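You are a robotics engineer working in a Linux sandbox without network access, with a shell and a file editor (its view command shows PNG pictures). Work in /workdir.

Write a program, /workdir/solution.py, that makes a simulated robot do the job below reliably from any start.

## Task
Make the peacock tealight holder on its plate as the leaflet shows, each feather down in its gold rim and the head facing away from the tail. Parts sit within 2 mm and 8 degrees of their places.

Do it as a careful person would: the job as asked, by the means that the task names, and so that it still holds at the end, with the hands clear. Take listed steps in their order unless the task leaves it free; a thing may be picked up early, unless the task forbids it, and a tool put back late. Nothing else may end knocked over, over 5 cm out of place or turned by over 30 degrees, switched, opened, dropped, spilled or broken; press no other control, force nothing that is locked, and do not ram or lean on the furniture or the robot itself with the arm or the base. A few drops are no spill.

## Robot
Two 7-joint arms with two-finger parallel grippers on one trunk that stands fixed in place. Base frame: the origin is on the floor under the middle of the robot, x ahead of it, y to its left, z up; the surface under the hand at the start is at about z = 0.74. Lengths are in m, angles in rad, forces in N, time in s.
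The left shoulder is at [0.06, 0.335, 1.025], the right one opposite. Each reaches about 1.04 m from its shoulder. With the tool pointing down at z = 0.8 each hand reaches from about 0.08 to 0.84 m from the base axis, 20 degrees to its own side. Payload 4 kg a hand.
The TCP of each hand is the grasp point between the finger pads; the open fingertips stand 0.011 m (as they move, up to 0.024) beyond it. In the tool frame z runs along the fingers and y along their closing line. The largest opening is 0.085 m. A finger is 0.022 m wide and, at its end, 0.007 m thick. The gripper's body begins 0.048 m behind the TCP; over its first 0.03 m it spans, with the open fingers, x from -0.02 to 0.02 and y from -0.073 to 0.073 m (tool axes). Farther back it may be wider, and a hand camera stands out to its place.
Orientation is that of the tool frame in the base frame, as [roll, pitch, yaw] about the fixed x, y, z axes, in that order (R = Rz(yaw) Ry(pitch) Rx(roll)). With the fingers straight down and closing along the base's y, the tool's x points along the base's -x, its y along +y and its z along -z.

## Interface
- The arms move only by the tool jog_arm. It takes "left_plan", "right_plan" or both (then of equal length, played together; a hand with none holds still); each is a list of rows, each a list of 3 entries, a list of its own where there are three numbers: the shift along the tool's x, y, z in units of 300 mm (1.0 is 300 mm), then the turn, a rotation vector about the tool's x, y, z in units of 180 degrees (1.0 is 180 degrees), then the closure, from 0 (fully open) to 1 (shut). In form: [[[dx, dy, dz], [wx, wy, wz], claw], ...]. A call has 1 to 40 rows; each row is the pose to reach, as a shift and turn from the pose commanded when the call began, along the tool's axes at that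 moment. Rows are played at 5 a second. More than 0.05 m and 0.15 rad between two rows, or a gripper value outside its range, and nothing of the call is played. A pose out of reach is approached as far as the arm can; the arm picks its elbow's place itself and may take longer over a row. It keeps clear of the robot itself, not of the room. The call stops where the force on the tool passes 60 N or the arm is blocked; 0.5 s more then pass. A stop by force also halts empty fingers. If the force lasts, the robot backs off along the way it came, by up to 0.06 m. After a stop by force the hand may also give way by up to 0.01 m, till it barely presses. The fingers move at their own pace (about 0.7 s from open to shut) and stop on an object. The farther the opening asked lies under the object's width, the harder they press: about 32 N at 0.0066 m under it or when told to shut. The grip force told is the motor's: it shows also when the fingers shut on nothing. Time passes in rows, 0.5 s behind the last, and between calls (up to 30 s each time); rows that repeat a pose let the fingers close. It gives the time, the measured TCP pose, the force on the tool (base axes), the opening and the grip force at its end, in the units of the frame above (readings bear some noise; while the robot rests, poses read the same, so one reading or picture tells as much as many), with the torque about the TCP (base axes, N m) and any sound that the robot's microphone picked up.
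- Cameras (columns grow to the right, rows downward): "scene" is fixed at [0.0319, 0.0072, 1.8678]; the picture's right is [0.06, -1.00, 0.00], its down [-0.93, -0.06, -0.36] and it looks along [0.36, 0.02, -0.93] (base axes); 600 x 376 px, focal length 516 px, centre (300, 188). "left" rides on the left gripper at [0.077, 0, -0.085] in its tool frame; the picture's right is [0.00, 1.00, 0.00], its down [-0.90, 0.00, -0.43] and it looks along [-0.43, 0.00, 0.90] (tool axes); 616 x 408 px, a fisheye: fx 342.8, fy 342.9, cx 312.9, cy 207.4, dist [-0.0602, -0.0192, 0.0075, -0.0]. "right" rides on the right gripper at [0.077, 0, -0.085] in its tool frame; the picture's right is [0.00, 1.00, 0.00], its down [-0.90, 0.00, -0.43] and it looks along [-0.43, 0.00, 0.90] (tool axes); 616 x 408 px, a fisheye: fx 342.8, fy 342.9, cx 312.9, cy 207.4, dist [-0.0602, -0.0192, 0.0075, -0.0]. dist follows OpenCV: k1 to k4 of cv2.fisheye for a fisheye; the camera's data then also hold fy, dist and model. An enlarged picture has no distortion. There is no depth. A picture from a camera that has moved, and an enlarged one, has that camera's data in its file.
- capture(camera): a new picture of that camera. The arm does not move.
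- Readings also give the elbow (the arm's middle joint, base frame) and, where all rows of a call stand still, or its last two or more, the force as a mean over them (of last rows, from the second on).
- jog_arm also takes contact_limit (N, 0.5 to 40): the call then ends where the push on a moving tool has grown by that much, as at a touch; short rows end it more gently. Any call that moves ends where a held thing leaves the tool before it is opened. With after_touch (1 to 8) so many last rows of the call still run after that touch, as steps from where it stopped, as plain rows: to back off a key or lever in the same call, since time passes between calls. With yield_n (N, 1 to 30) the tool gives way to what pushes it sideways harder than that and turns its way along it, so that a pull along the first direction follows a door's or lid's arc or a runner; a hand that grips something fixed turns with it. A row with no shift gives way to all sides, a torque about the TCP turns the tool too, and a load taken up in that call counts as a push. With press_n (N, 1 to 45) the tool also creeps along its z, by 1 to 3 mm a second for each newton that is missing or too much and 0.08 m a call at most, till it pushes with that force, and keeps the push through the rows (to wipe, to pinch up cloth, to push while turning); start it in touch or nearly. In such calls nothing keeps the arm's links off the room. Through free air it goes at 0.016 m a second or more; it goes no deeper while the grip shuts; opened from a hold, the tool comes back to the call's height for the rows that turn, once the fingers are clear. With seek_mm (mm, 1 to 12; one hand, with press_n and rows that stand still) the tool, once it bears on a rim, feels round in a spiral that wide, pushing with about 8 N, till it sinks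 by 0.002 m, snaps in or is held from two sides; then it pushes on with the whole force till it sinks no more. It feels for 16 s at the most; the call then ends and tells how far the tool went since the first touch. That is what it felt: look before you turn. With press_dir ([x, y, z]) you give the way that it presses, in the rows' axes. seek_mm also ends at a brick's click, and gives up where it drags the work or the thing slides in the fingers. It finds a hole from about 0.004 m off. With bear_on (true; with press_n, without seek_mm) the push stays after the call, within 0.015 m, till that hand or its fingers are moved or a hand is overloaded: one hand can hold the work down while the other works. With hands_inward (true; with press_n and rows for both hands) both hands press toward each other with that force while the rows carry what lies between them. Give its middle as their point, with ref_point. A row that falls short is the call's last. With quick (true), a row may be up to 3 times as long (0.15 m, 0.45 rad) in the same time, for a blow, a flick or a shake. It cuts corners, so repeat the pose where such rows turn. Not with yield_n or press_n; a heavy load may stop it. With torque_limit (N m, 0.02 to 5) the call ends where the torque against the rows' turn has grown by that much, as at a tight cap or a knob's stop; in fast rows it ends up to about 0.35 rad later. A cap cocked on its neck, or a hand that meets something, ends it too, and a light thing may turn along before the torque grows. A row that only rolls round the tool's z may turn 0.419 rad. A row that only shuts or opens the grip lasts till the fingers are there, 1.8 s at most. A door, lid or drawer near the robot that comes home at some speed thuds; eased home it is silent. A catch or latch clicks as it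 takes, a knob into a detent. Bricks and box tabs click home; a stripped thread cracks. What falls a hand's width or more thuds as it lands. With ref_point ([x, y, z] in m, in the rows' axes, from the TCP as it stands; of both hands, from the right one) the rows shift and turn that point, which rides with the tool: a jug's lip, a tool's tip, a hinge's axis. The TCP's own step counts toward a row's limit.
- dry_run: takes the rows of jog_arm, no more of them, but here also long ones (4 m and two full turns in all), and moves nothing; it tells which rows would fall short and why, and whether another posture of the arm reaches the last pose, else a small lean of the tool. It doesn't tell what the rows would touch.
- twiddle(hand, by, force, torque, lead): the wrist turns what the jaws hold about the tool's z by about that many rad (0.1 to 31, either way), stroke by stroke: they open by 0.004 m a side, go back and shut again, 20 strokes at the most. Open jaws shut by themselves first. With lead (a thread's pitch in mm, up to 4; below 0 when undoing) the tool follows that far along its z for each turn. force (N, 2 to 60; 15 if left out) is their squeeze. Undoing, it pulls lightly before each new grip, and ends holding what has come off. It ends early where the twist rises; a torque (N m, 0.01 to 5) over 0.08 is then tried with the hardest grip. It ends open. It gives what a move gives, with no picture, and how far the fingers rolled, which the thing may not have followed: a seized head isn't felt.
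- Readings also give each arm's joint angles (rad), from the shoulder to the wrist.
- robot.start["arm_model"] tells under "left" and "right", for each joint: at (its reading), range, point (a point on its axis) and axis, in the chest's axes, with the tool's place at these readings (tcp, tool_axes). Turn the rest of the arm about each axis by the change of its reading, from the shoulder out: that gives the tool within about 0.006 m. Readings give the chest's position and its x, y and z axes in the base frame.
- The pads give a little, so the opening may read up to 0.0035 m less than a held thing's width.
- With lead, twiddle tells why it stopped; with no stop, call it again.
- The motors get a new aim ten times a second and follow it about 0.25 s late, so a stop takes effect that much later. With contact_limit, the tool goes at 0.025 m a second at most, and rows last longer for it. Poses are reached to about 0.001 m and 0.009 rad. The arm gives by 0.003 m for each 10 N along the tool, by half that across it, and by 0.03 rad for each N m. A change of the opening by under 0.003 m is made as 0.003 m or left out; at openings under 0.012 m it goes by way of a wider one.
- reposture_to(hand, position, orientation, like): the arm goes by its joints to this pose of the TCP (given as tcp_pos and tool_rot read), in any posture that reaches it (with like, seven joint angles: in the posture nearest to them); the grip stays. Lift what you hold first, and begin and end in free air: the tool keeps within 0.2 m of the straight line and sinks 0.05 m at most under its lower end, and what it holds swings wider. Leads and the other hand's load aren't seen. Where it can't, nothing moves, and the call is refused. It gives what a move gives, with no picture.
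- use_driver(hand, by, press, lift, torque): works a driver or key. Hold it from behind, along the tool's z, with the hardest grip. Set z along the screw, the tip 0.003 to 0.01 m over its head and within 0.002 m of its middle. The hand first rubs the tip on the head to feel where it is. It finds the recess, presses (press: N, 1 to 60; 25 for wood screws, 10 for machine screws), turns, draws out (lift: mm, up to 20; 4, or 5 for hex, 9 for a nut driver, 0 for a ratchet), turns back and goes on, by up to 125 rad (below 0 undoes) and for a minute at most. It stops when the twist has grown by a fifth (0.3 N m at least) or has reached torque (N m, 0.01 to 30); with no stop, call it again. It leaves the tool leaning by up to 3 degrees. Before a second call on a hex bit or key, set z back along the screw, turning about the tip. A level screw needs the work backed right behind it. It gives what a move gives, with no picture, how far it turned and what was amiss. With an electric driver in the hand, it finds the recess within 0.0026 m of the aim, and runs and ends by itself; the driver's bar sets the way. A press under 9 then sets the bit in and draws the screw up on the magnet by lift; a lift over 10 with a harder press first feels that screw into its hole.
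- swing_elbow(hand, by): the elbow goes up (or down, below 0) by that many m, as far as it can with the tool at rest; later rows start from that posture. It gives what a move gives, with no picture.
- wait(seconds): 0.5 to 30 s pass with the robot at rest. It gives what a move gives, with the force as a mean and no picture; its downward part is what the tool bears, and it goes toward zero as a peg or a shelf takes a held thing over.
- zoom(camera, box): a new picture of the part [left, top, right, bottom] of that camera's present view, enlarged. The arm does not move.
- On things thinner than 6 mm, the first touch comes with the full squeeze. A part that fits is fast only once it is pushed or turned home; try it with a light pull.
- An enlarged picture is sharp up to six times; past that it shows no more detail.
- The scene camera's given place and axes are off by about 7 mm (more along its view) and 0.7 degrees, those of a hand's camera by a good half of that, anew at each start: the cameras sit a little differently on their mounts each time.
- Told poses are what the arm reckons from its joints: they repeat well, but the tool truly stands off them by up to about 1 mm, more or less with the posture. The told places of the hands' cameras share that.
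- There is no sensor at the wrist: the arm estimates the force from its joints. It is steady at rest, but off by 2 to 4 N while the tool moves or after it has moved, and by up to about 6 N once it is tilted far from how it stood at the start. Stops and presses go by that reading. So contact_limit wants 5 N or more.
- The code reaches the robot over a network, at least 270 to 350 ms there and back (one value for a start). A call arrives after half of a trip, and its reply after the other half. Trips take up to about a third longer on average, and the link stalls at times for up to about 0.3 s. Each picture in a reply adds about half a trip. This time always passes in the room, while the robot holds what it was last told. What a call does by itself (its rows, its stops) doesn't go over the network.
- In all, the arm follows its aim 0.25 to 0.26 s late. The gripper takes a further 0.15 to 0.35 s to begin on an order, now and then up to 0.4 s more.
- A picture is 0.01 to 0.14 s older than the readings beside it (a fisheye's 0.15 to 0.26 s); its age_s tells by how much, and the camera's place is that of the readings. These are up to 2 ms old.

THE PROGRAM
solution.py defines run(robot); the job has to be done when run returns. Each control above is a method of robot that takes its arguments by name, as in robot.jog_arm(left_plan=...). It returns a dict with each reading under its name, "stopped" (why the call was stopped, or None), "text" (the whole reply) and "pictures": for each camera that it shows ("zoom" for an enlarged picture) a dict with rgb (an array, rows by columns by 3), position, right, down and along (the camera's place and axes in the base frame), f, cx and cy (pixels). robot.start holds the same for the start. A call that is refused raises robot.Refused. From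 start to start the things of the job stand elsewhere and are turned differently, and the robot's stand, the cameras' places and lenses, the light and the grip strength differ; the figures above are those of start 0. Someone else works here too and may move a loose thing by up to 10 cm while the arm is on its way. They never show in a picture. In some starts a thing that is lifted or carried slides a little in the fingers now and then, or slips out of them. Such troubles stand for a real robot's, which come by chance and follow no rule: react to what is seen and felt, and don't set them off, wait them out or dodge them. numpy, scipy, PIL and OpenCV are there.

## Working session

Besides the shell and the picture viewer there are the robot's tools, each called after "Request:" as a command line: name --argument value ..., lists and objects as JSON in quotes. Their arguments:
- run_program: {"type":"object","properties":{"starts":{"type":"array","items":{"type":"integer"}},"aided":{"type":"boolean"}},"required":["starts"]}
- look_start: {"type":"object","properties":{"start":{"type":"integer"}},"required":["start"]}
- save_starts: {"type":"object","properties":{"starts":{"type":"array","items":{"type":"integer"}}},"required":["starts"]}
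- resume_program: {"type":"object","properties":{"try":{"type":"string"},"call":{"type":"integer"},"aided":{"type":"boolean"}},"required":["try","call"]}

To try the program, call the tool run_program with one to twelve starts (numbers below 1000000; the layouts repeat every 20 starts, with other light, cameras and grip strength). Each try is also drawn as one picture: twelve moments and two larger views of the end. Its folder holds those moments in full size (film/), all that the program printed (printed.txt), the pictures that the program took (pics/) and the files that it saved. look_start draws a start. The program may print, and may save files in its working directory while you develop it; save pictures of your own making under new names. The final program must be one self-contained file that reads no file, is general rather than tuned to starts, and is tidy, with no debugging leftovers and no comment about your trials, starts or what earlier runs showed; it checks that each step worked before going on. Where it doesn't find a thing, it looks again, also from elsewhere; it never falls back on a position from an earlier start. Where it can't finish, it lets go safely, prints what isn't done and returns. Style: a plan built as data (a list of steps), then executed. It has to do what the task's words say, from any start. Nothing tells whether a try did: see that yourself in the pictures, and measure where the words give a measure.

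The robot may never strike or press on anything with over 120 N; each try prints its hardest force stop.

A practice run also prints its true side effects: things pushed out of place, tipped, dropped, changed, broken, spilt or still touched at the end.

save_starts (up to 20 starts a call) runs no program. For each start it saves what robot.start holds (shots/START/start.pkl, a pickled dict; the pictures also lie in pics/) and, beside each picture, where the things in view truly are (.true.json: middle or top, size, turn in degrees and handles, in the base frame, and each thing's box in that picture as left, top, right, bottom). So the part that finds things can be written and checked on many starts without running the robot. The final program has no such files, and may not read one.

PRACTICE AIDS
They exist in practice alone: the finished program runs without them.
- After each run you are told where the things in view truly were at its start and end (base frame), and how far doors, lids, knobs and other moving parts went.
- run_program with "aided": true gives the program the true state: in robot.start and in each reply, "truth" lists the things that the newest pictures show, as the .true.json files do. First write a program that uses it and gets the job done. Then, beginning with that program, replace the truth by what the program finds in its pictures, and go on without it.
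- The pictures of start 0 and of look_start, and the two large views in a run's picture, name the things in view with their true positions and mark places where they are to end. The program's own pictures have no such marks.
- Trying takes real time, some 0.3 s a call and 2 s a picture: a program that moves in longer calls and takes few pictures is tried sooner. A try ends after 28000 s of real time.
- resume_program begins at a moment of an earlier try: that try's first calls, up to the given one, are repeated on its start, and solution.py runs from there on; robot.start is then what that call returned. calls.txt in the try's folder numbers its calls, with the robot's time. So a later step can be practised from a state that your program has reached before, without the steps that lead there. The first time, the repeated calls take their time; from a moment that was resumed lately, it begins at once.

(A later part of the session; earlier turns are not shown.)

View /workdir/pics/ov0.png

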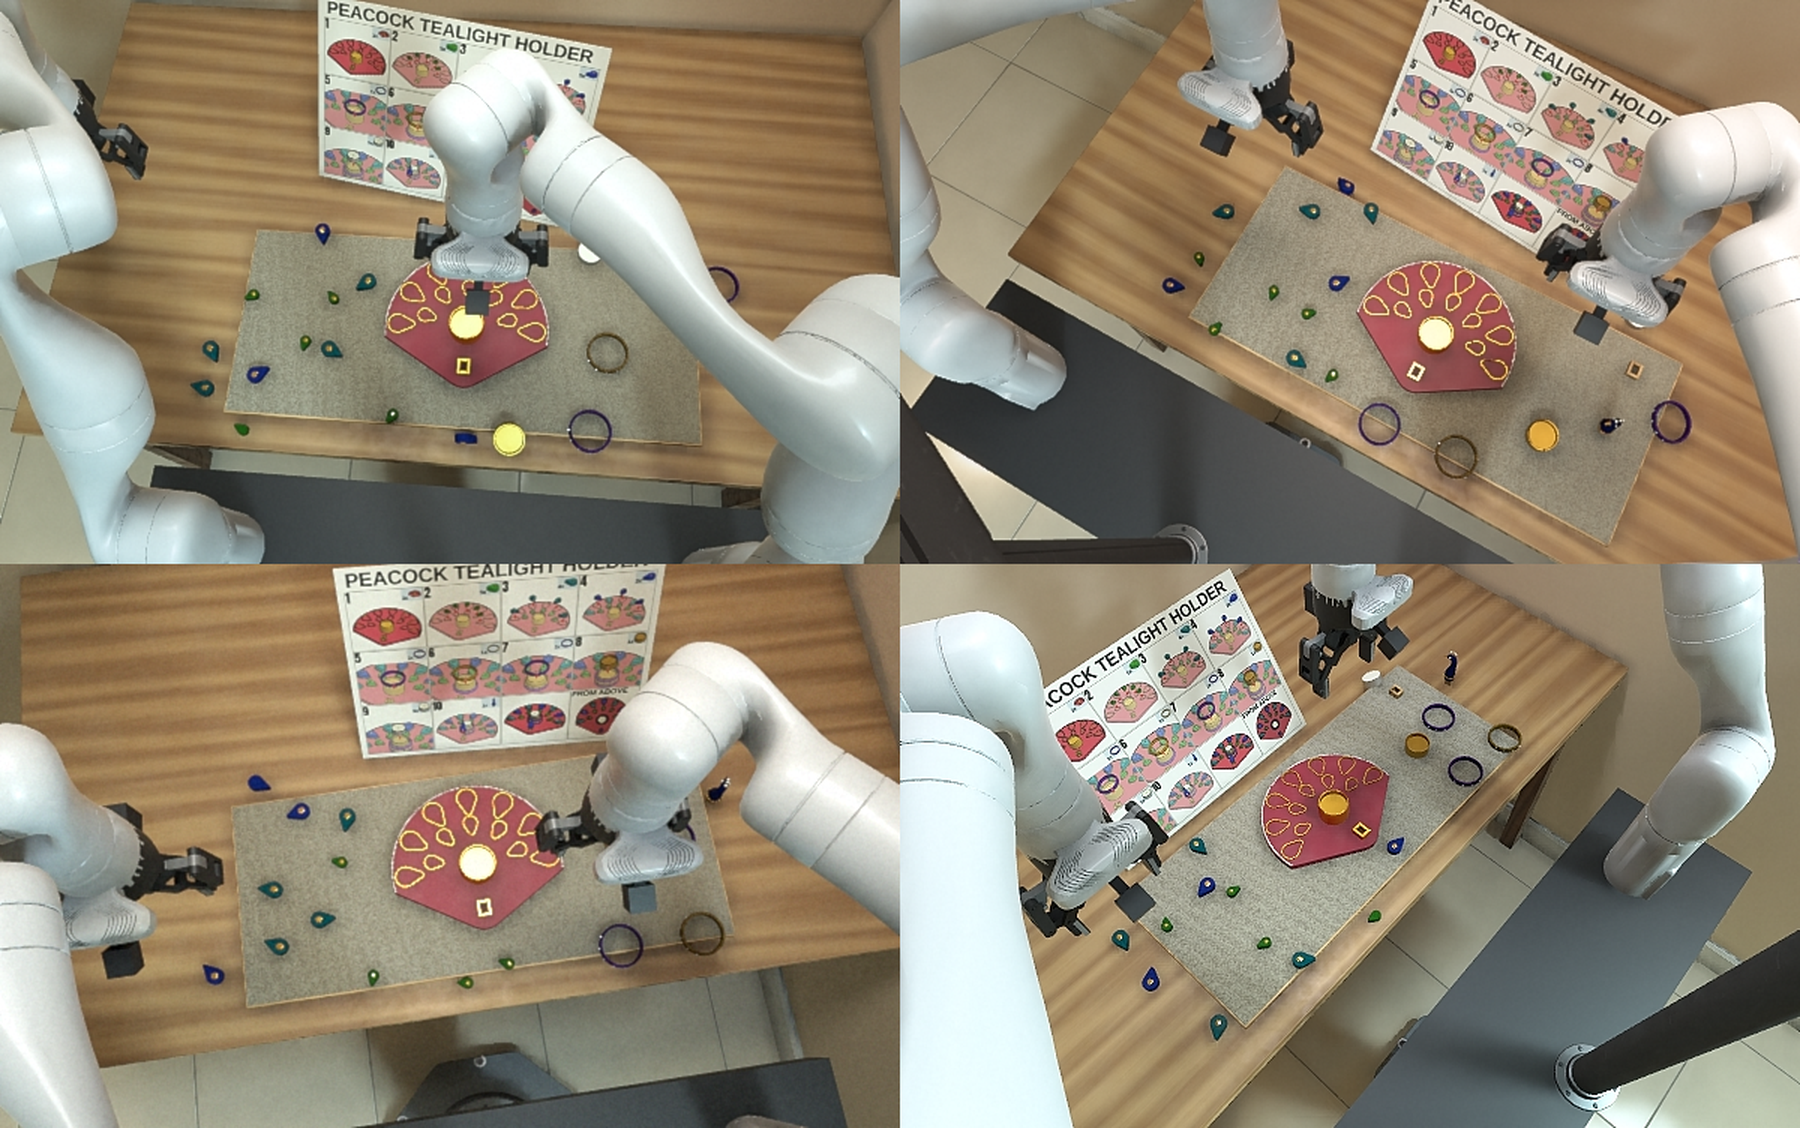

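View /workdir/pics/ov16.png

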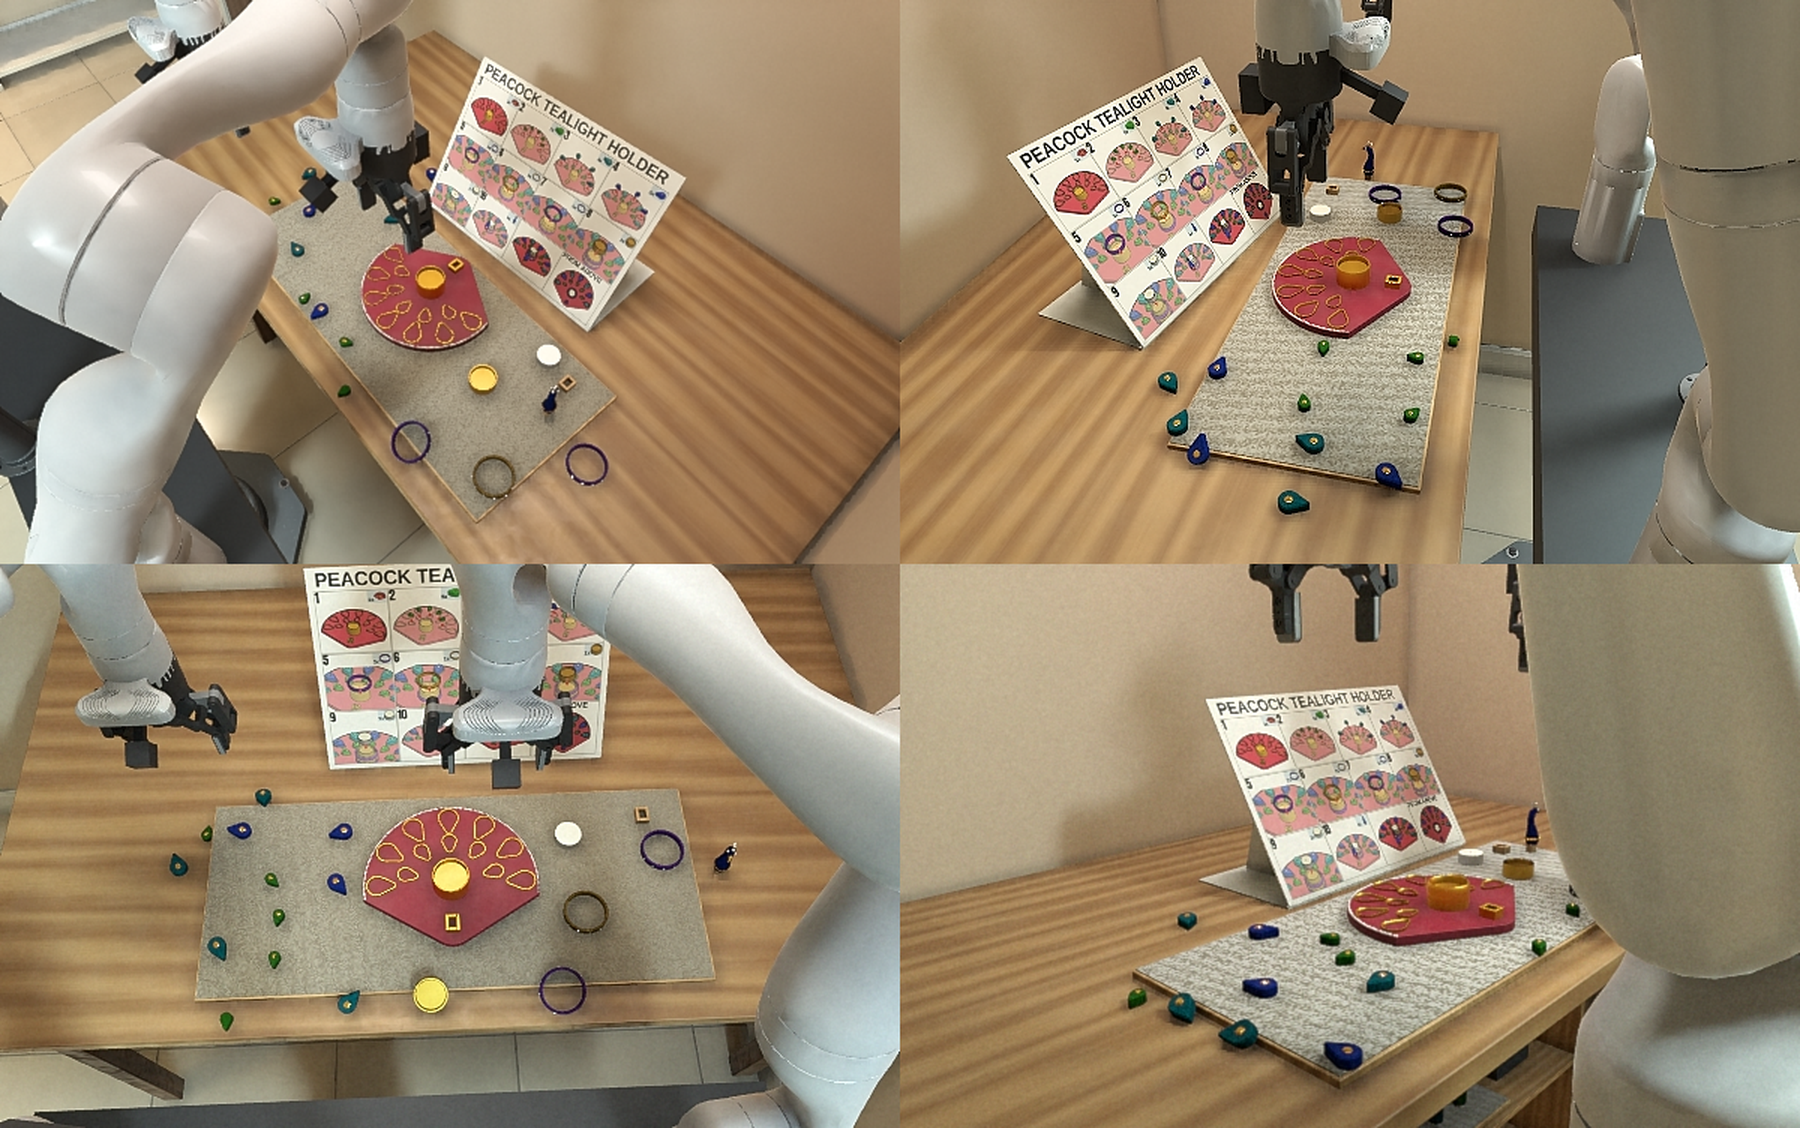

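```bash
cd /workdir; python3 - <<'E'
import pickle,numpy as np
from PIL import Image
ims=[]
for s in range(20):
    d=pickle.load(open(f'shots/{s}/start.pkl','rb'))
    p=d['pictures']
    ims.append(p['scene']['rgb'])
    print(s,p['scene']['position'],p['scene']['f'],p['scene']['rgb'].shape,p['right']['rgb'].shape,p['right']['f'],p['right'].get('model'),p['right'].get('dist'),p['left']['f'],np.round(np.array(p['right']['position'])-d['right_tcp_pos'],4),p['right']['along'],d['chest position'])
Image.fromarray(np.vstack([np.hstack(ims[4+3*k:7+3*k]) for k in range(4)])).save('pics/ov_mid.png')
E
cat > solution.py <<'E'
import numpy as np, pickle
def run(robot):
    s=robot.start
    print(s.get('truth'))
    print(dir(robot))
    out=[]
    r=robot.jog_arm(right_plan=[[[0,-0.15*k,0],[0,0,0],0] for k in range(1,8)])
    print(r['text'])
    print(r.keys())
    r=robot.zoom(camera='scene',box=[205,0,415,150]); print(r['text'])
    print({k:(v if k!='rgb' else v.shape) for k,v in r['pictures']['zoom'].items()})
    for b in ([210,10,310,80],[305,20,410,90],[210,55,310,125],[300,70,410,150]):
        r=robot.zoom(camera='scene',box=b)
    r=robot.zoom(camera='scene',box=[250,165,375,265])
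    r=robot.capture(camera='right'); print(r['text'])
E
```

```text
0 [0.0319 0.0072 1.8678] 516.5 (376, 600, 3) (408, 616, 3) 342.8 fisheye [-0.0602 -0.0192  0.0075 -0.    ] 342.8 [-0.0763 -0.001   0.085 ] [ 0.4304  0.0017 -0.9027] [0.0, -0.0001, 1.0249]
1 [ 0.0875 -0.2001  1.8556] 495.6 (376, 600, 3) (408, 616, 3) 342.8 fisheye [-0.0602 -0.0192  0.0075 -0.    ] 342.8 [-0.0776  0.0009  0.0848] [ 0.4297 -0.0019 -0.903 ] [-0.0001, 0.0001, 1.0249]
2 [0.2479 0.0301 1.8337] 516.5 (376, 600, 3) (408, 616, 3) 342.8 fisheye [-0.0602 -0.0192  0.0075 -0.    ] 342.8 [-0.076   0.0013  0.085 ] [ 4.295e-01 -9.000e-04 -9.030e-01] [-0.0001, 0.0001, 1.0248]
3 [0.1035 0.3245 1.643 ] 412.0 (376, 600, 3) (408, 616, 3) 342.8 fisheye [-0.0602 -0.0192  0.0075 -0.    ] 342.8 [-0.0766  0.0007  0.0849] [ 0.4305  0.0049 -0.9027] [-0.0001, 0.0001, 1.025]
4 [-0.4816  1.1837  1.4265] 516.5 (376, 600, 3) (408, 616, 3) 342.8 fisheye [-0.0602 -0.0192  0.0075 -0.    ] 342.8 [-0.0773 -0.0007  0.0846] [ 0.4308  0.001  -0.9024] [-0.0001, -0.0002, 1.0248]
5 [0.2108 0.0232 1.7419] 516.5 (376, 600, 3) (408, 616, 3) 342.8 fisheye [-0.0602 -0.0192  0.0075 -0.    ] 342.8 [-0.0759  0.      0.0847] [ 4.302e-01  2.000e-04 -9.028e-01] [-0.0001, -0.0001, 1.0247]
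6 [ 0.1404 -0.0411  1.7261] 511.2 (376, 600, 3) (408, 616, 3) 342.8 fisheye [-0.0602 -0.0192  0.0075 -0.    ] 342.8 [-0.0758 -0.0004  0.085 ] [ 0.4291 -0.0014 -0.9032] [-0.0, -0.0001, 1.0248]
7 [ 0.0856 -0.0672  1.7693] 435.5 (376, 600, 3) (408, 616, 3) 342.8 fisheye [-0.0602 -0.0192  0.0075 -0.    ] 342.8 [-0.0779 -0.0007  0.085 ] [ 4.306e-01  6.000e-04 -9.025e-01] [0.0, -0.0, 1.0249]
8 [0.1027 0.0369 1.7743] 417.5 (376, 600, 3) (408, 616, 3) 342.8 fisheye [-0.0602 -0.0192  0.0075 -0.    ] 342.8 [-0.0759 -0.0009  0.0849] [ 4.296e-01  8.000e-04 -9.030e-01] [-0.0003, 0.0, 1.0247]
9 [-0.1375  0.9743  1.5838] 516.5 (376, 600, 3) (408, 616, 3) 342.8 fisheye [-0.0602 -0.0192  0.0075 -0.    ] 342.8 [-0.0756  0.0003  0.0848] [ 0.4295 -0.     -0.9031] [0.0, 0.0, 1.0248]
10 [0.2642 0.4326 1.6463] 423.0 (376, 600, 3) (408, 616, 3) 342.8 fisheye [-0.0602 -0.0192  0.0075 -0.    ] 342.8 [-0.0773  0.      0.0847] [ 0.4328  0.0015 -0.9015] [-0.0001, 0.0001, 1.0247]
11 [-0.7583  1.7181  1.4866] 516.5 (376, 600, 3) (408, 616, 3) 342.8 fisheye [-0.0602 -0.0192  0.0075 -0.    ] 342.8 [-0.076  -0.0003  0.085 ] [ 4.305e-01 -3.000e-04 -9.026e-01] [-0.0001, 0.0001, 1.0247]
12 [-0.1727  0.334   1.4721] 478.0 (376, 600, 3) (408, 616, 3) 342.8 fisheye [-0.0602 -0.0192  0.0075 -0.    ] 342.8 [-0.0777  0.0005  0.0847] [ 4.313e-01 -5.000e-04 -9.022e-01] [0.0002, 0.0001, 1.0248]
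13 [-0.1527  0.3432  1.4526] 516.5 (376, 600, 3) (408, 616, 3) 342.8 fisheye [-0.0602 -0.0192  0.0075 -0.    ] 342.8 [-0.0764  0.0007  0.0849] [ 4.305e-01  8.000e-04 -9.026e-01] [-0.0001, 0.0001, 1.0248]
14 [-0.0204  0.3486  1.5765] 488.7 (376, 600, 3) (408, 616, 3) 342.8 fisheye [-0.0602 -0.0192  0.0075 -0.    ] 342.8 [-0.0767  0.0008  0.0846] [ 0.4321  0.001  -0.9018] [-0.0001, -0.0001, 1.0247]
15 [0.0569 0.7098 1.0849] 516.5 (376, 600, 3) (408, 616, 3) 342.8 fisheye [-0.0602 -0.0192  0.0075 -0.    ] 342.8 [-0.0762  0.0002  0.0848] [ 0.43    0.0012 -0.9028] [-0.0, -0.0, 1.0247]
16 [ 0.2237 -0.6767  1.6201] 399.7 (376, 600, 3) (408, 616, 3) 342.8 fisheye [-0.0602 -0.0192  0.0075 -0.    ] 342.8 [-0.0779  0.0002  0.0849] [ 4.312e-01  4.000e-04 -9.022e-01] [-0.0001, 0.0001, 1.0247]
17 [0.2769 0.697  1.3715] 448.3 (376, 600, 3) (408, 616, 3) 342.8 fisheye [-0.0602 -0.0192  0.0075 -0.    ] 342.8 [-0.0772  0.0009  0.0849] [ 4.304e-01 -7.000e-04 -9.026e-01] [0.0001, 0.0001, 1.0248]
18 [ 0.0031 -0.0625  1.762 ] 516.5 (376, 600, 3) (408, 616, 3) 342.8 fisheye [-0.0602 -0.0192  0.0075 -0.    ] 342.8 [-0.076  -0.0007  0.0849] [ 4.289e-01  8.000e-04 -9.034e-01] [0.0001, -0.0, 1.025]
19 [0.0017 0.5855 1.0765] 491.0 (376, 600, 3) (408, 616, 3) 342.8 fisheye [-0.0602 -0.0192  0.0075 -0.    ] 342.8 [-0.0779  0.      0.0849] [ 4.305e-01 -4.000e-04 -9.026e-01] [-0.0001, -0.0, 1.0248]
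```

Request:
run_program --starts '[0]' --aided true

```text
start 0: the program ran to its end; ended at 8 s after 8 calls; force stops 0; side effects: none; picture: runs/003_start0/film.png
truly, at the start (base frame, m): peacock plate middle [0.412, 0.025, 0.772], turned -90.0 degrees; purple silk bangle middle [0.254, -0.163, 0.756], turned 89.0 degrees; gold silk bangle middle [0.373, -0.188, 0.756], turned -2.0 degrees; purple silk bangle middle [0.497, -0.361, 0.745], turned -144.0 degrees; candle cup middle [0.235, -0.047, 0.757], turned -100.0 degrees; tealight middle [0.533, -0.16, 0.759], turned -172.0 degrees; peacock head middle [0.405, -0.365, 0.78], turned 1.0 degrees; large teal feather middle [0.459, 0.187, 0.757], turned -48.0 degrees; large blue feather middle [0.538, 0.264, 0.757], turned 10.0 degrees; large teal feather middle [0.28, 0.414, 0.746], turned -98.0 degrees; large blue feather middle [0.232, 0.014, 0.749], turned 94.0 degrees; large teal feather middle [0.336, 0.409, 0.746], turned 32.0 degrees; large blue feather middle [0.305, 0.329, 0.757], turned 123.0 degrees; large teal feather middle [0.347, 0.224, 0.757], turned 65.0 degrees; small green feather middle [0.255, 0.125, 0.757], turned -32.0 degrees; small green feather middle [0.223, 0.344, 0.746], turned -113.0 degrees
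truly, at the end (base frame, m): peacock plate middle [0.412, 0.025, 0.772], turned -90.0 degrees; purple silk bangle middle [0.254, -0.163, 0.756], turned 89.0 degrees; gold silk bangle middle [0.373, -0.188, 0.756], turned -2.0 degrees; purple silk bangle middle [0.497, -0.361, 0.745], turned -144.0 degrees; candle cup middle [0.235, -0.047, 0.757], turned -100.0 degrees; tealight middle [0.533, -0.16, 0.759], turned -172.0 degrees; peacock head middle [0.405, -0.365, 0.78], turned 1.0 degrees; large teal feather middle [0.459, 0.187, 0.757], turned -48.0 degrees; large blue feather middle [0.538, 0.264, 0.757], turned 10.0 degrees; large teal feather middle [0.28, 0.414, 0.746], turned -98.0 degrees; large blue feather middle [0.232, 0.014, 0.749], turned 94.0 degrees; large teal feather middle [0.336, 0.409, 0.746], turned 32.0 degrees; large blue feather middle [0.305, 0.329, 0.757], turned 123.0 degrees; large teal feather middle [0.347, 0.224, 0.757], turned 65.0 degrees; small green feather middle [0.255, 0.125, 0.757], turned -32.0 degrees; small green feather middle [0.223, 0.344, 0.746], turned -113.0 degrees
, 'foot_top_z': [0.751, 0.763]}, {'name': 'large teal feather', 'centre': [0.347, 0.224, 0.757], 'size': [0.035, 0.024, 0.012], 'yaw': 65.0, 'tilt': 0, 'foot_top_z': [0.751, 0.763]}, {'name': 'small green feather', 'centre': [0.255, 0.125, 0.757], 'size': [0.023, 0.016, 0.012], 'yaw': -32.0, 'tilt': 0, 'foot_top_z': [0.751, 0.763]}, {'name': 'small green feather', 'centre': [0.223, 0.344, 0.746], 'size': [0.023, 0.016, 0.012], 'yaw': -113.0, 'tilt': 180, 'foot_top_z': [0.74, 0.752]}]
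['Refused', '__class__', '__delattr__', '__dict__', '__dir__', '__doc__', '__eq__', '__firstlineno__', '__format__', '__ge__', '__getattr__', '__getattribute__', '__getstate__', '__gt__', '__hash__', '__init__', '__init_subclass__', '__le__', '__lt__', '__module__', '__ne__', '__new__', '__reduce__', '__reduce_ex__', '__repr__', '__setattr__', '__sizeof__', '__static_attributes__', '__str__', '__subclasshook__', '__weakref__', '_answer', '_n', 'start']
time: 4.0
left_tcp_pos: [0.5074, 0.5111, 0.9938]
left_tool_rot: [-3.141, 0.0, -3.14]
left_wrist_force: [0.0, 0.5, -0.6]
left_ft_torque: [-0.05, 0.11, 0.01]
left_gripper_width: 0.0853
left_gripper_force: 0.1
left_joint angles: [0.031, 0.503, 0.668, 1.457, -0.314, 1.292, -2.48]
left_elbow: [0.266, 0.3299, 1.3918]
right_tcp_pos: [0.3763, -0.3065, 1.0543]
right_tool_rot: [3.14, 0.001, -3.142]
right_wrist_force: [-0.3, 0.6, -0.6]
right_ft_torque: [-0.05, -0.07, 0.08]
right_gripper_width: 0.0853
right_gripper_force: 0.1
right_joint angles: [-0.23, 0.042, -0.311, 1.794, 0.012, 1.307, 3.06]
right_elbow: [0.0741, -0.3389, 1.4451]
right joints allow a turn about the tool's z of: [6.109, 0.0]
chest position: [0.0, -0.0001, 1.0249]
chest axes: [[1.0, 0.0, 0.0], [0.0, 1.0, 0.0], [0.0, 0.0, 1.0]]
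dict_keys(['stopped', 'text', 'time', 'left_tcp_pos', 'left_tool_rot', 'left_wrist_force', 'left_ft_torque', 'left_gripper_width', 'left_gripper_force', 'left_joint angles', 'left_elbow', 'right_tcp_pos', 'right_tool_rot', 'right_wrist_force', 'right_ft_torque', 'right_gripper_width', 'right_gripper_force', 'right_joint angles', 'right_elbow', "right joints allow a turn about the tool's z of", 'chest position', 'chest axes', 'truth', 'pictures'])
2.51 times; it has an f, cx and cy of its own
{'position': array([0.0319, 0.0072, 1.8678]), 'right': array([ 0.0592, -0.9982,  0.    ]), 'down': array([-0.9297, -0.0551, -0.3641]), 'along': array([ 0.3634,  0.0216, -0.9314]), 'f': 1294.8, 'cx': 274.9, 'cy': 471.3, 'age_s': 0.085, 'rgb': (376, 600, 3)}
taken
```

View /workdir/pics/ov_mid.png

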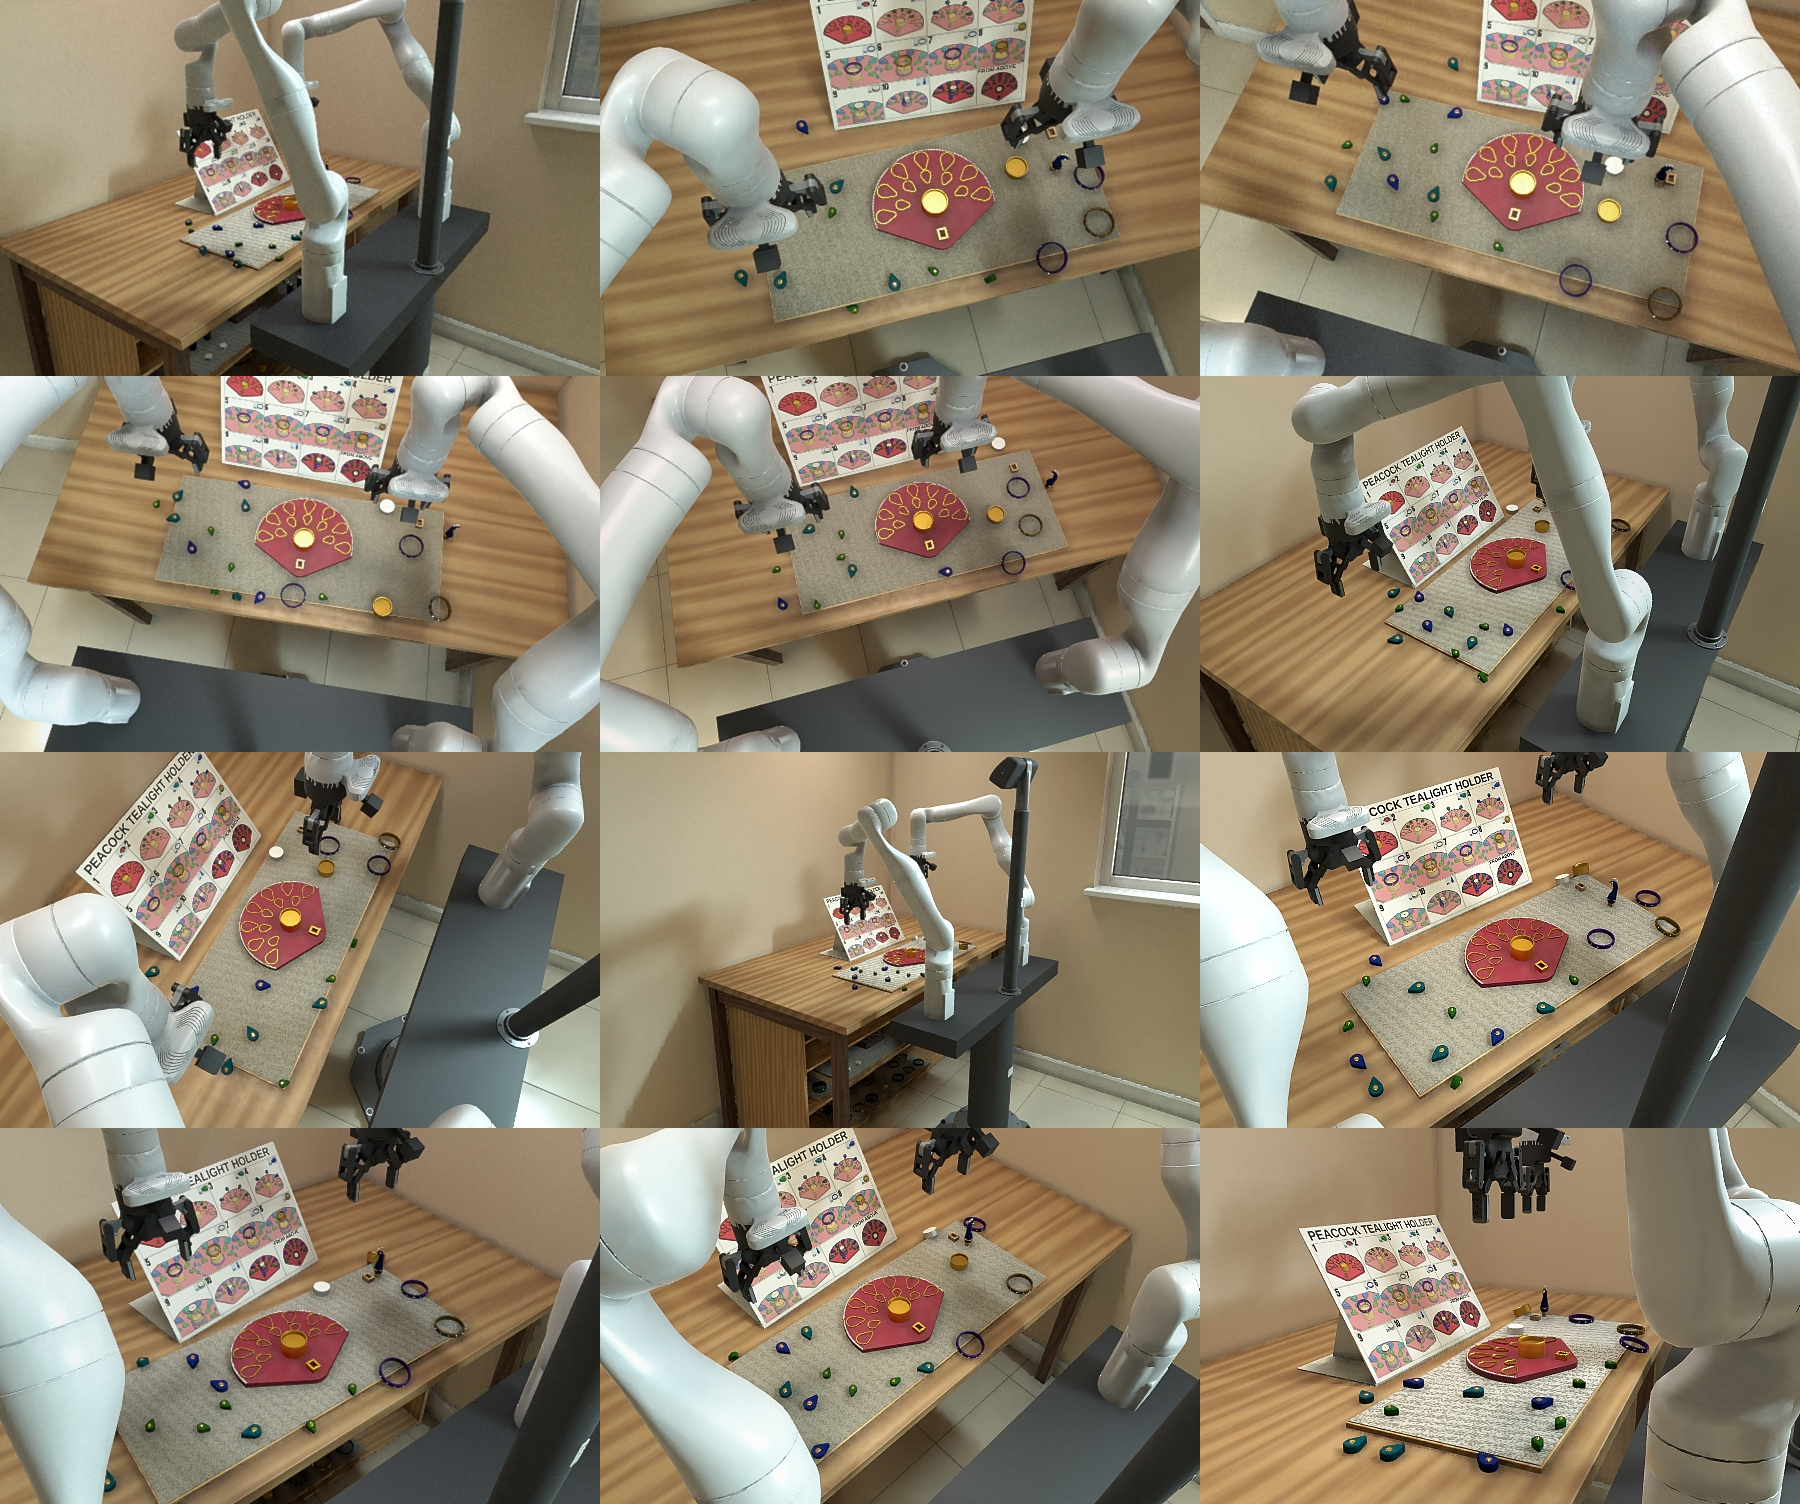

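```bash
cd /workdir; ls -R runs/003_start0; cat runs/003_start0/calls.txt; python3 - <<'E'
from PIL import Image
import glob,numpy as np
f=sorted(glob.glob('runs/003_start0/pics/*zoom*.png'))
print(f)
ims=[np.array(Image.open(x).convert('RGB')) for x in f]
print([i.shape for i in ims])
Image.fromarray(np.vstack([np.hstack(ims[1:3]),np.hstack(ims[3:5])])).resize((1800,1128),Image.LANCZOS).save('pics/leaf.png')
E
```

```text
runs/003_start0:
calls.txt
film
film.png
pics
printed.txt
solution.py

runs/003_start0/film:
00_0s.png
01_0s.png
02_0s.png
03_5s.png
04_5s.png
05_5s.png
06_5s.png
07_5s.png
08_5s.png
09_8s.png
10_8s.png
11_8s.png

runs/003_start0/pics:
000_left.json
000_left.png
000_right.json
000_right.png
000_scene.json
000_scene.png
002_zoom.json
002_zoom.png
003_zoom.json
003_zoom.png
004_zoom.json
004_zoom.png
006_zoom.json
006_zoom.png
007_zoom.json
007_zoom.png
008_zoom.json
008_zoom.png
009_right.json
009_right.png
1 4.0 s jog_arm
2 4.3 s zoom
3 4.8 s zoom
4 5.3 s zoom
5 5.8 s zoom
6 6.3 s zoom
7 6.8 s zoom
8 7.3 s capture
['runs/003_start0/pics/002_zoom.png', 'runs/003_start0/pics/003_zoom.png', 'runs/003_start0/pics/004_zoom.png', 'runs/003_start0/pics/006_zoom.png', 'runs/003_start0/pics/007_zoom.png', 'runs/003_start0/pics/008_zoom.png']
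[(376, 600, 3), (376, 600, 3), (376, 600, 3), (376, 600, 3), (376, 600, 3), (376, 600, 3)]
```

View /workdir/pics/leaf.png

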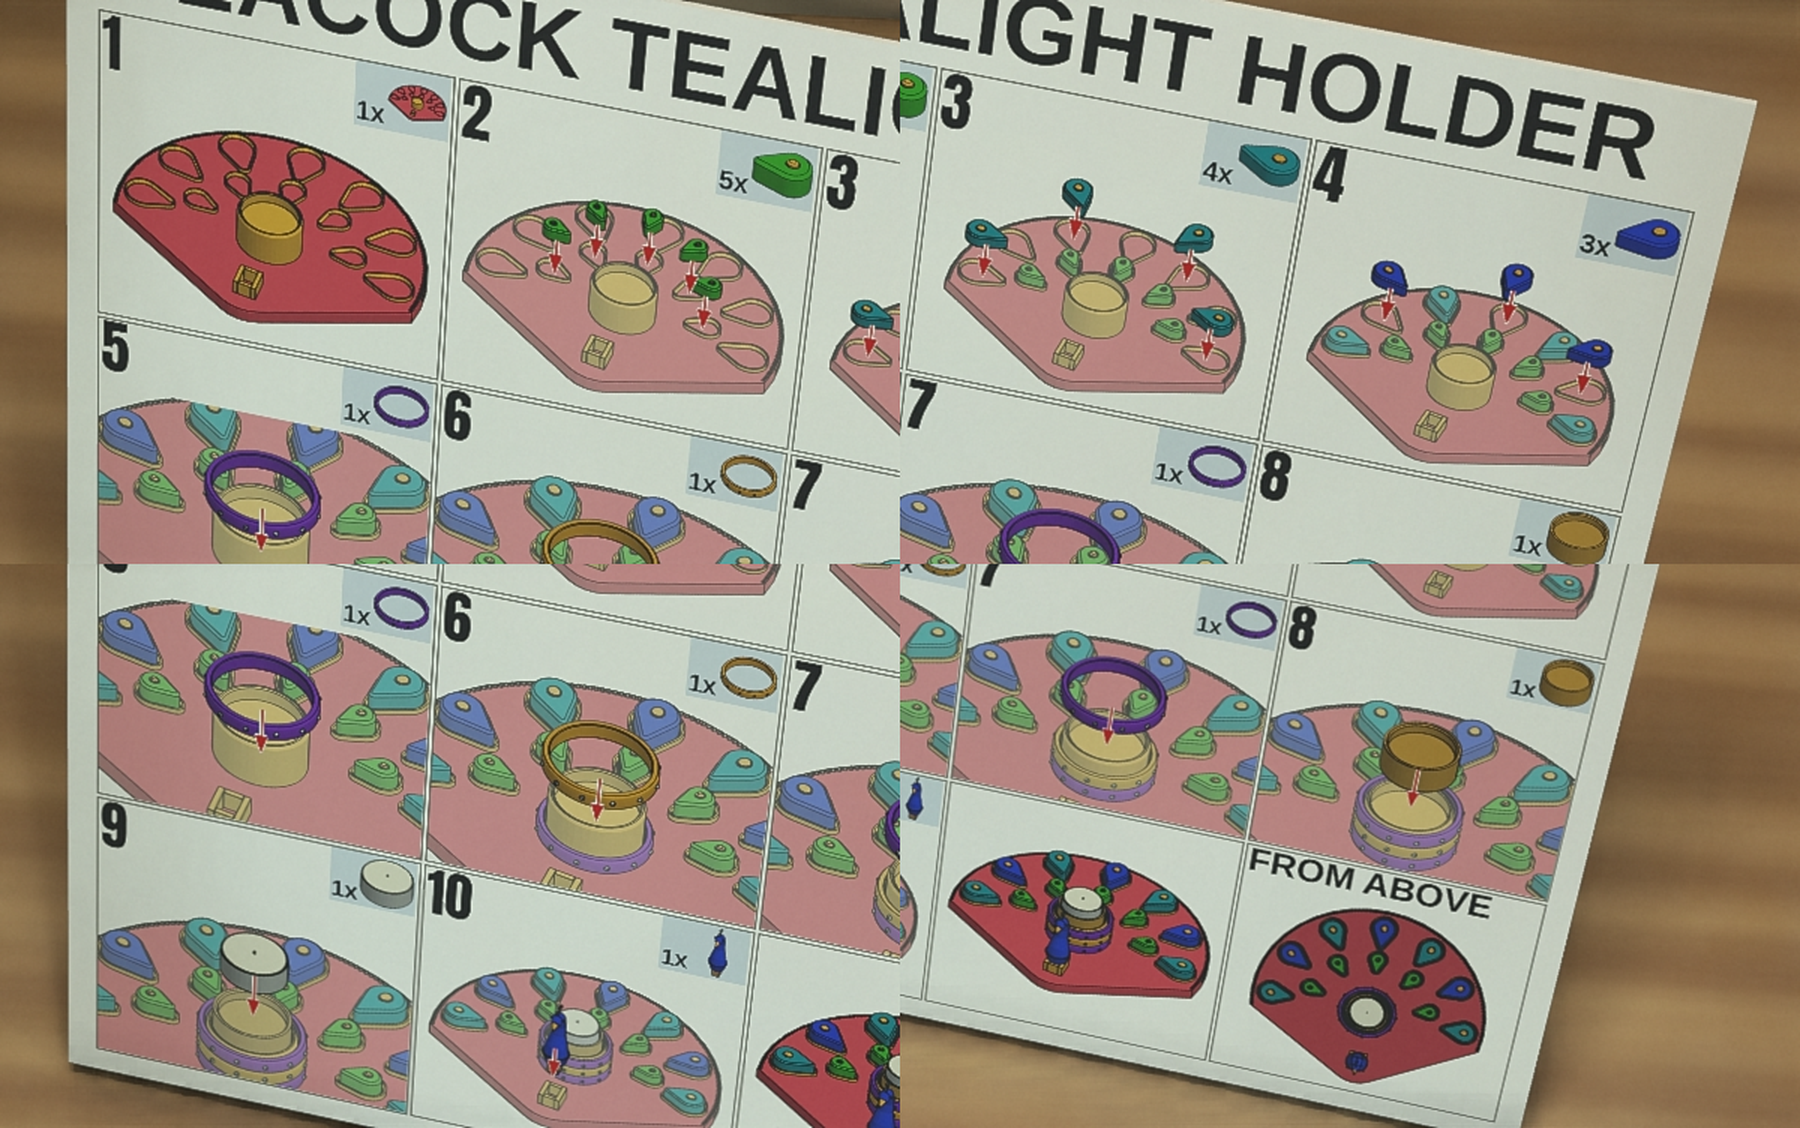

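```bash
mkdir -p /workdir/dev; cd /workdir; cat > dev/base0.py <<'E'
import numpy as np, pickle, cv2
from scipy.spatial.transform import Rotation as Rot
def pose(R=None,p=(0,0,0)):
    T=np.eye(4)
    if R is not None: T[:3,:3]=R
    T[:3,3]=p
    return T
def rot(axis,a): return Rot.from_euler(axis,a).as_matrix()
DOWN=np.diag([-1.,1,-1])
def down(p,yaw=0,pitch=0,roll=0): return pose(rot('z',yaw)@DOWN@rot('y',pitch)@rot('x',roll),p)
class R:
    def __init__(s,robot):
        s.robot=robot; s.r=robot.start; s.claw={'left':0,'right':0}; s.log=[]
    def tcp(s,h): return pose(Rot.from_euler('xyz',s.r[h+'_tool_rot']).as_matrix(),s.r[h+'_tcp_pos'])
    def go(s,h,T,claw=None,hold=0,step=0.04,**kw):
        if claw is not None: s.claw[h]=claw
        D=np.linalg.inv(s.tcp(h))@T
        w=Rot.from_matrix(D[:3,:3]).as_rotvec(); d=D[:3,3]
        n=int(max(1,np.ceil(np.linalg.norm(d)/step),np.ceil(np.linalg.norm(w)/0.14)))
        rows=[[list(d*k/n/0.3),list(w*k/n/np.pi),s.claw[h]] for k in list(range(1,n+1))+[n]*hold]
        s.r=s.robot.jog_arm(**{h+'_plan':rows},**kw)
        E=np.linalg.inv(T)@s.tcp(h)
        print('go',h,np.round(T[:3,3],4),'err',np.round(E[:3,3]*1000,1),np.round(Rot.from_matrix(E[:3,:3]).as_rotvec(),3),s.r['stopped'],'q',s.r[h+'_joint angles'],'F',s.r[h+'_wrist_force'],'w',s.r[h+'_gripper_width'],s.r['time'])
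    def shot(s,h,box=None,tag=''):
        r=s.robot.capture(camera=h) if box is None else s.robot.zoom(camera=h,box=box)
        p=r['pictures'][h if box is None else 'zoom']
        s.log.append(dict(tag=tag,hand=h,box=box,pic=p,tcp=s.tcp(h),truth=r.get('truth'),width=s.r[h+'_gripper_width'],q=s.r[h+'_joint angles']))
        return p
    def save(s,name='log.pkl'): pickle.dump(s.log,open(name,'wb'))
E
cat dev/base0.py > solution.py; cat >> solution.py <<'E'
def run(robot):
    s=R(robot)
    h='right'
    s.go(h,down([0.46,0.025,0.93]))
    p=s.shot(h); print({k:v for k,v in p.items() if k!='rgb'})
    for b in ([100,0,520,278],[100,0,310,139],[230,120,400,232],[230,0,400,112]):
        p=s.shot(h,b); print(b,{k:v for k,v in p.items() if k!='rgb'})
    for yaw in (0.7,1.57,2.4,3.14,-2.4+2*np.pi,-1.57+2*np.pi):
        s.go(h,down([0.42+0.02*np.cos(yaw),0.025+0.02*np.sin(yaw),0.95],-yaw))
        s.shot(h); s.shot(h,[100,0,520,278])
    s.save()
E
```

```text
(no output)
```

Request:
run_program --starts '[0]' --aided true

```text
start 0: the program ran to its end; ended at 23 s after 24 calls; force stops 0; side effects: none; picture: runs/004_start0/film.png
truly, at the start (base frame, m): peacock plate middle [0.412, 0.025, 0.772], turned -90.0 degrees; purple silk bangle middle [0.254, -0.163, 0.756], turned 89.0 degrees; gold silk bangle middle [0.373, -0.188, 0.756], turned -2.0 degrees; purple silk bangle middle [0.497, -0.361, 0.745], turned -144.0 degrees; candle cup middle [0.235, -0.047, 0.757], turned -100.0 degrees; tealight middle [0.533, -0.16, 0.759], turned -172.0 degrees; peacock head middle [0.405, -0.365, 0.78], turned 1.0 degrees; large teal feather middle [0.459, 0.187, 0.757], turned -48.0 degrees; large blue feather middle [0.538, 0.264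, 0.757], turned 10.0 degrees; large teal feather middle [0.28, 0.414, 0.746], turned -98.0 degrees; large blue feather middle [0.232, 0.014, 0.749], turned 94.0 degrees; large teal feather middle [0.336, 0.409, 0.746], turned 32.0 degrees; large blue feather middle [0.305, 0.329, 0.757], turned 123.0 degrees; large teal feather middle [0.347, 0.224, 0.757], turned 65.0 degrees; small green feather middle [0.255, 0.125, 0.757], turned -32.0 degrees; small green feather middle [0.223, 0.344, 0.746], turned -113.0 degrees
truly, at the end (base frame, m): peacock plate middle [0.412, 0.025, 0.772], turned -90.0 degrees; purple silk bangle middle [0.254, -0.163, 0.756], turned 89.0 degrees; gold silk bangle middle [0.373, -0.188, 0.756], turned -2.0 degrees; purple silk bangle middle [0.497, -0.361, 0.745], turned -144.0 degrees; candle cup middle [0.235, -0.047, 0.757], turned -100.0 degrees; tealight middle [0.533, -0.16, 0.759], turned -172.0 degrees; peacock head middle [0.405, -0.365, 0.78], turned 1.0 degrees; large teal feather middle [0.459, 0.187, 0.757], turned -48.0 degrees; large blue feather middle [0.538, 0.264, 0.757], turned 10.0 degrees; large teal feather middle [0.28, 0.414, 0.746], turned -98.0 degrees; large blue feather middle [0.232, 0.014, 0.749], turned 94.0 degrees; large teal feather middle [0.336, 0.409, 0.746], turned 32.0 degrees; large blue feather middle [0.305, 0.329, 0.757], turned 123.0 degrees; large teal feather middle [0.347, 0.224, 0.757], turned 65.0 degrees; small green feather middle [0.255, 0.125, 0.757], turned -32.0 degrees; small green feather middle [0.223, 0.344, 0.746], turned -113.0 degrees
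0.002  0.002  0.   ] None q [0.71, 0.628, -0.021, 1.356, 0.012, 1.157, 2.409] F [-0.2, 0.4, -1.1] w 0.0853 1.6
{'position': array([0.384 , 0.0238, 1.0146]), 'right': array([-6.0e-04,  1.0e+00,  1.9e-03]), 'down': array([ 9.025e-01, -2.000e-04,  4.307e-01]), 'along': array([ 0.4307,  0.002 , -0.9025]), 'f': 342.8, 'cx': 312.9, 'cy': 207.4, 'fy': 342.9, 'dist': array([-0.0602, -0.0192,  0.0075, -0.    ]), 'model': 'fisheye', 'age_s': 0.252}
[100, 0, 520, 278] {'position': array([0.384 , 0.0238, 1.0145]), 'right': array([-5.0e-04,  1.0e+00,  1.8e-03]), 'down': array([ 9.026e-01, -2.000e-04,  4.306e-01]), 'along': array([ 0.4306,  0.0019, -0.9026]), 'f': 332.7, 'cx': 314.7, 'cy': 419.2, 'age_s': 0.23}
[100, 0, 310, 139] {'position': array([0.384 , 0.0239, 1.0145]), 'right': array([-6.0e-04,  1.0e+00,  1.8e-03]), 'down': array([ 9.027e-01, -2.000e-04,  4.305e-01]), 'along': array([ 0.4305,  0.0019, -0.9027]), 'f': 656.9, 'cx': 621.4, 'cy': 677.2, 'age_s': 0.241}
[230, 120, 400, 232] {'position': array([0.384 , 0.0238, 1.0145]), 'right': array([-6.0e-04,  1.0e+00,  1.8e-03]), 'down': array([ 9.026e-01, -2.000e-04,  4.305e-01]), 'along': array([ 0.4305,  0.0018, -0.9026]), 'f': 1178.4, 'cx': 299.9, 'cy': 422.9, 'age_s': 0.229}
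[230, 0, 400, 112] {'position': array([0.384 , 0.0238, 1.0145]), 'right': array([-6.0e-04,  1.0e+00,  1.8e-03]), 'down': array([ 9.026e-01, -2.000e-04,  4.305e-01]), 'along': array([ 0.4305,  0.0018, -0.9026]), 'f': 1015.3, 'cx': 299.7, 'cy': 829.5, 'age_s': 0.241}
go right [0.4353 0.0379 0.95  ] err [-0.3  0.1 -0.4] [ 0.002 -0.003  0.004] None q [0.869, 0.588, 0.161, 1.361, -0.091, 1.203, 1.737] F [0.2, 0.7, -0.6] w 0.0853 6.0
go right [0.42  0.045 0.95 ] err [-0.5 -0.2  0.3] [ 0.001  0.003 -0.003] None q [1.023, 0.585, 0.372, 1.398, -0.22, 1.197, 0.948] F [-0.8, -0.1, -0.9] w 0.0853 9.4
go right [0.4053 0.0385 0.95  ] err [ 0.6 -0.4  0.2] [-0.004 -0.002  0.005] None q [1.169, 0.583, 0.585, 1.454, -0.328, 1.204, 0.194] F [0.5, 0.9, 0.0] w 0.0853 12.4
go right [0.4   0.025 0.95 ] err [-0.3  0.9 -0.1] [ 0.004  0.002 -0.003] None q [1.279, 0.588, 0.78, 1.518, -0.431, 1.21, -0.426] F [-0.4, 0.0, -1.0] w 0.0853 15.5
go right [0.4053 0.0115 0.95  ] err [-0.1 -0.9 -0.2] [-0.     0.001 -0.002] None q [1.353, 0.637, 0.969, 1.534, -0.541, 1.257, -1.047] F [-0.7, 0.6, -0.6] w 0.0853 18.6
go right [0.42  0.005 0.95 ] err [ 0.2  0.6 -0.3] [-0.006  0.002  0.001] None q [1.393, 0.737, 1.171, 1.513, -0.686, 1.356, -1.735] F [0.2, 1.2, -0.4] w 0.0853 21.6
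```

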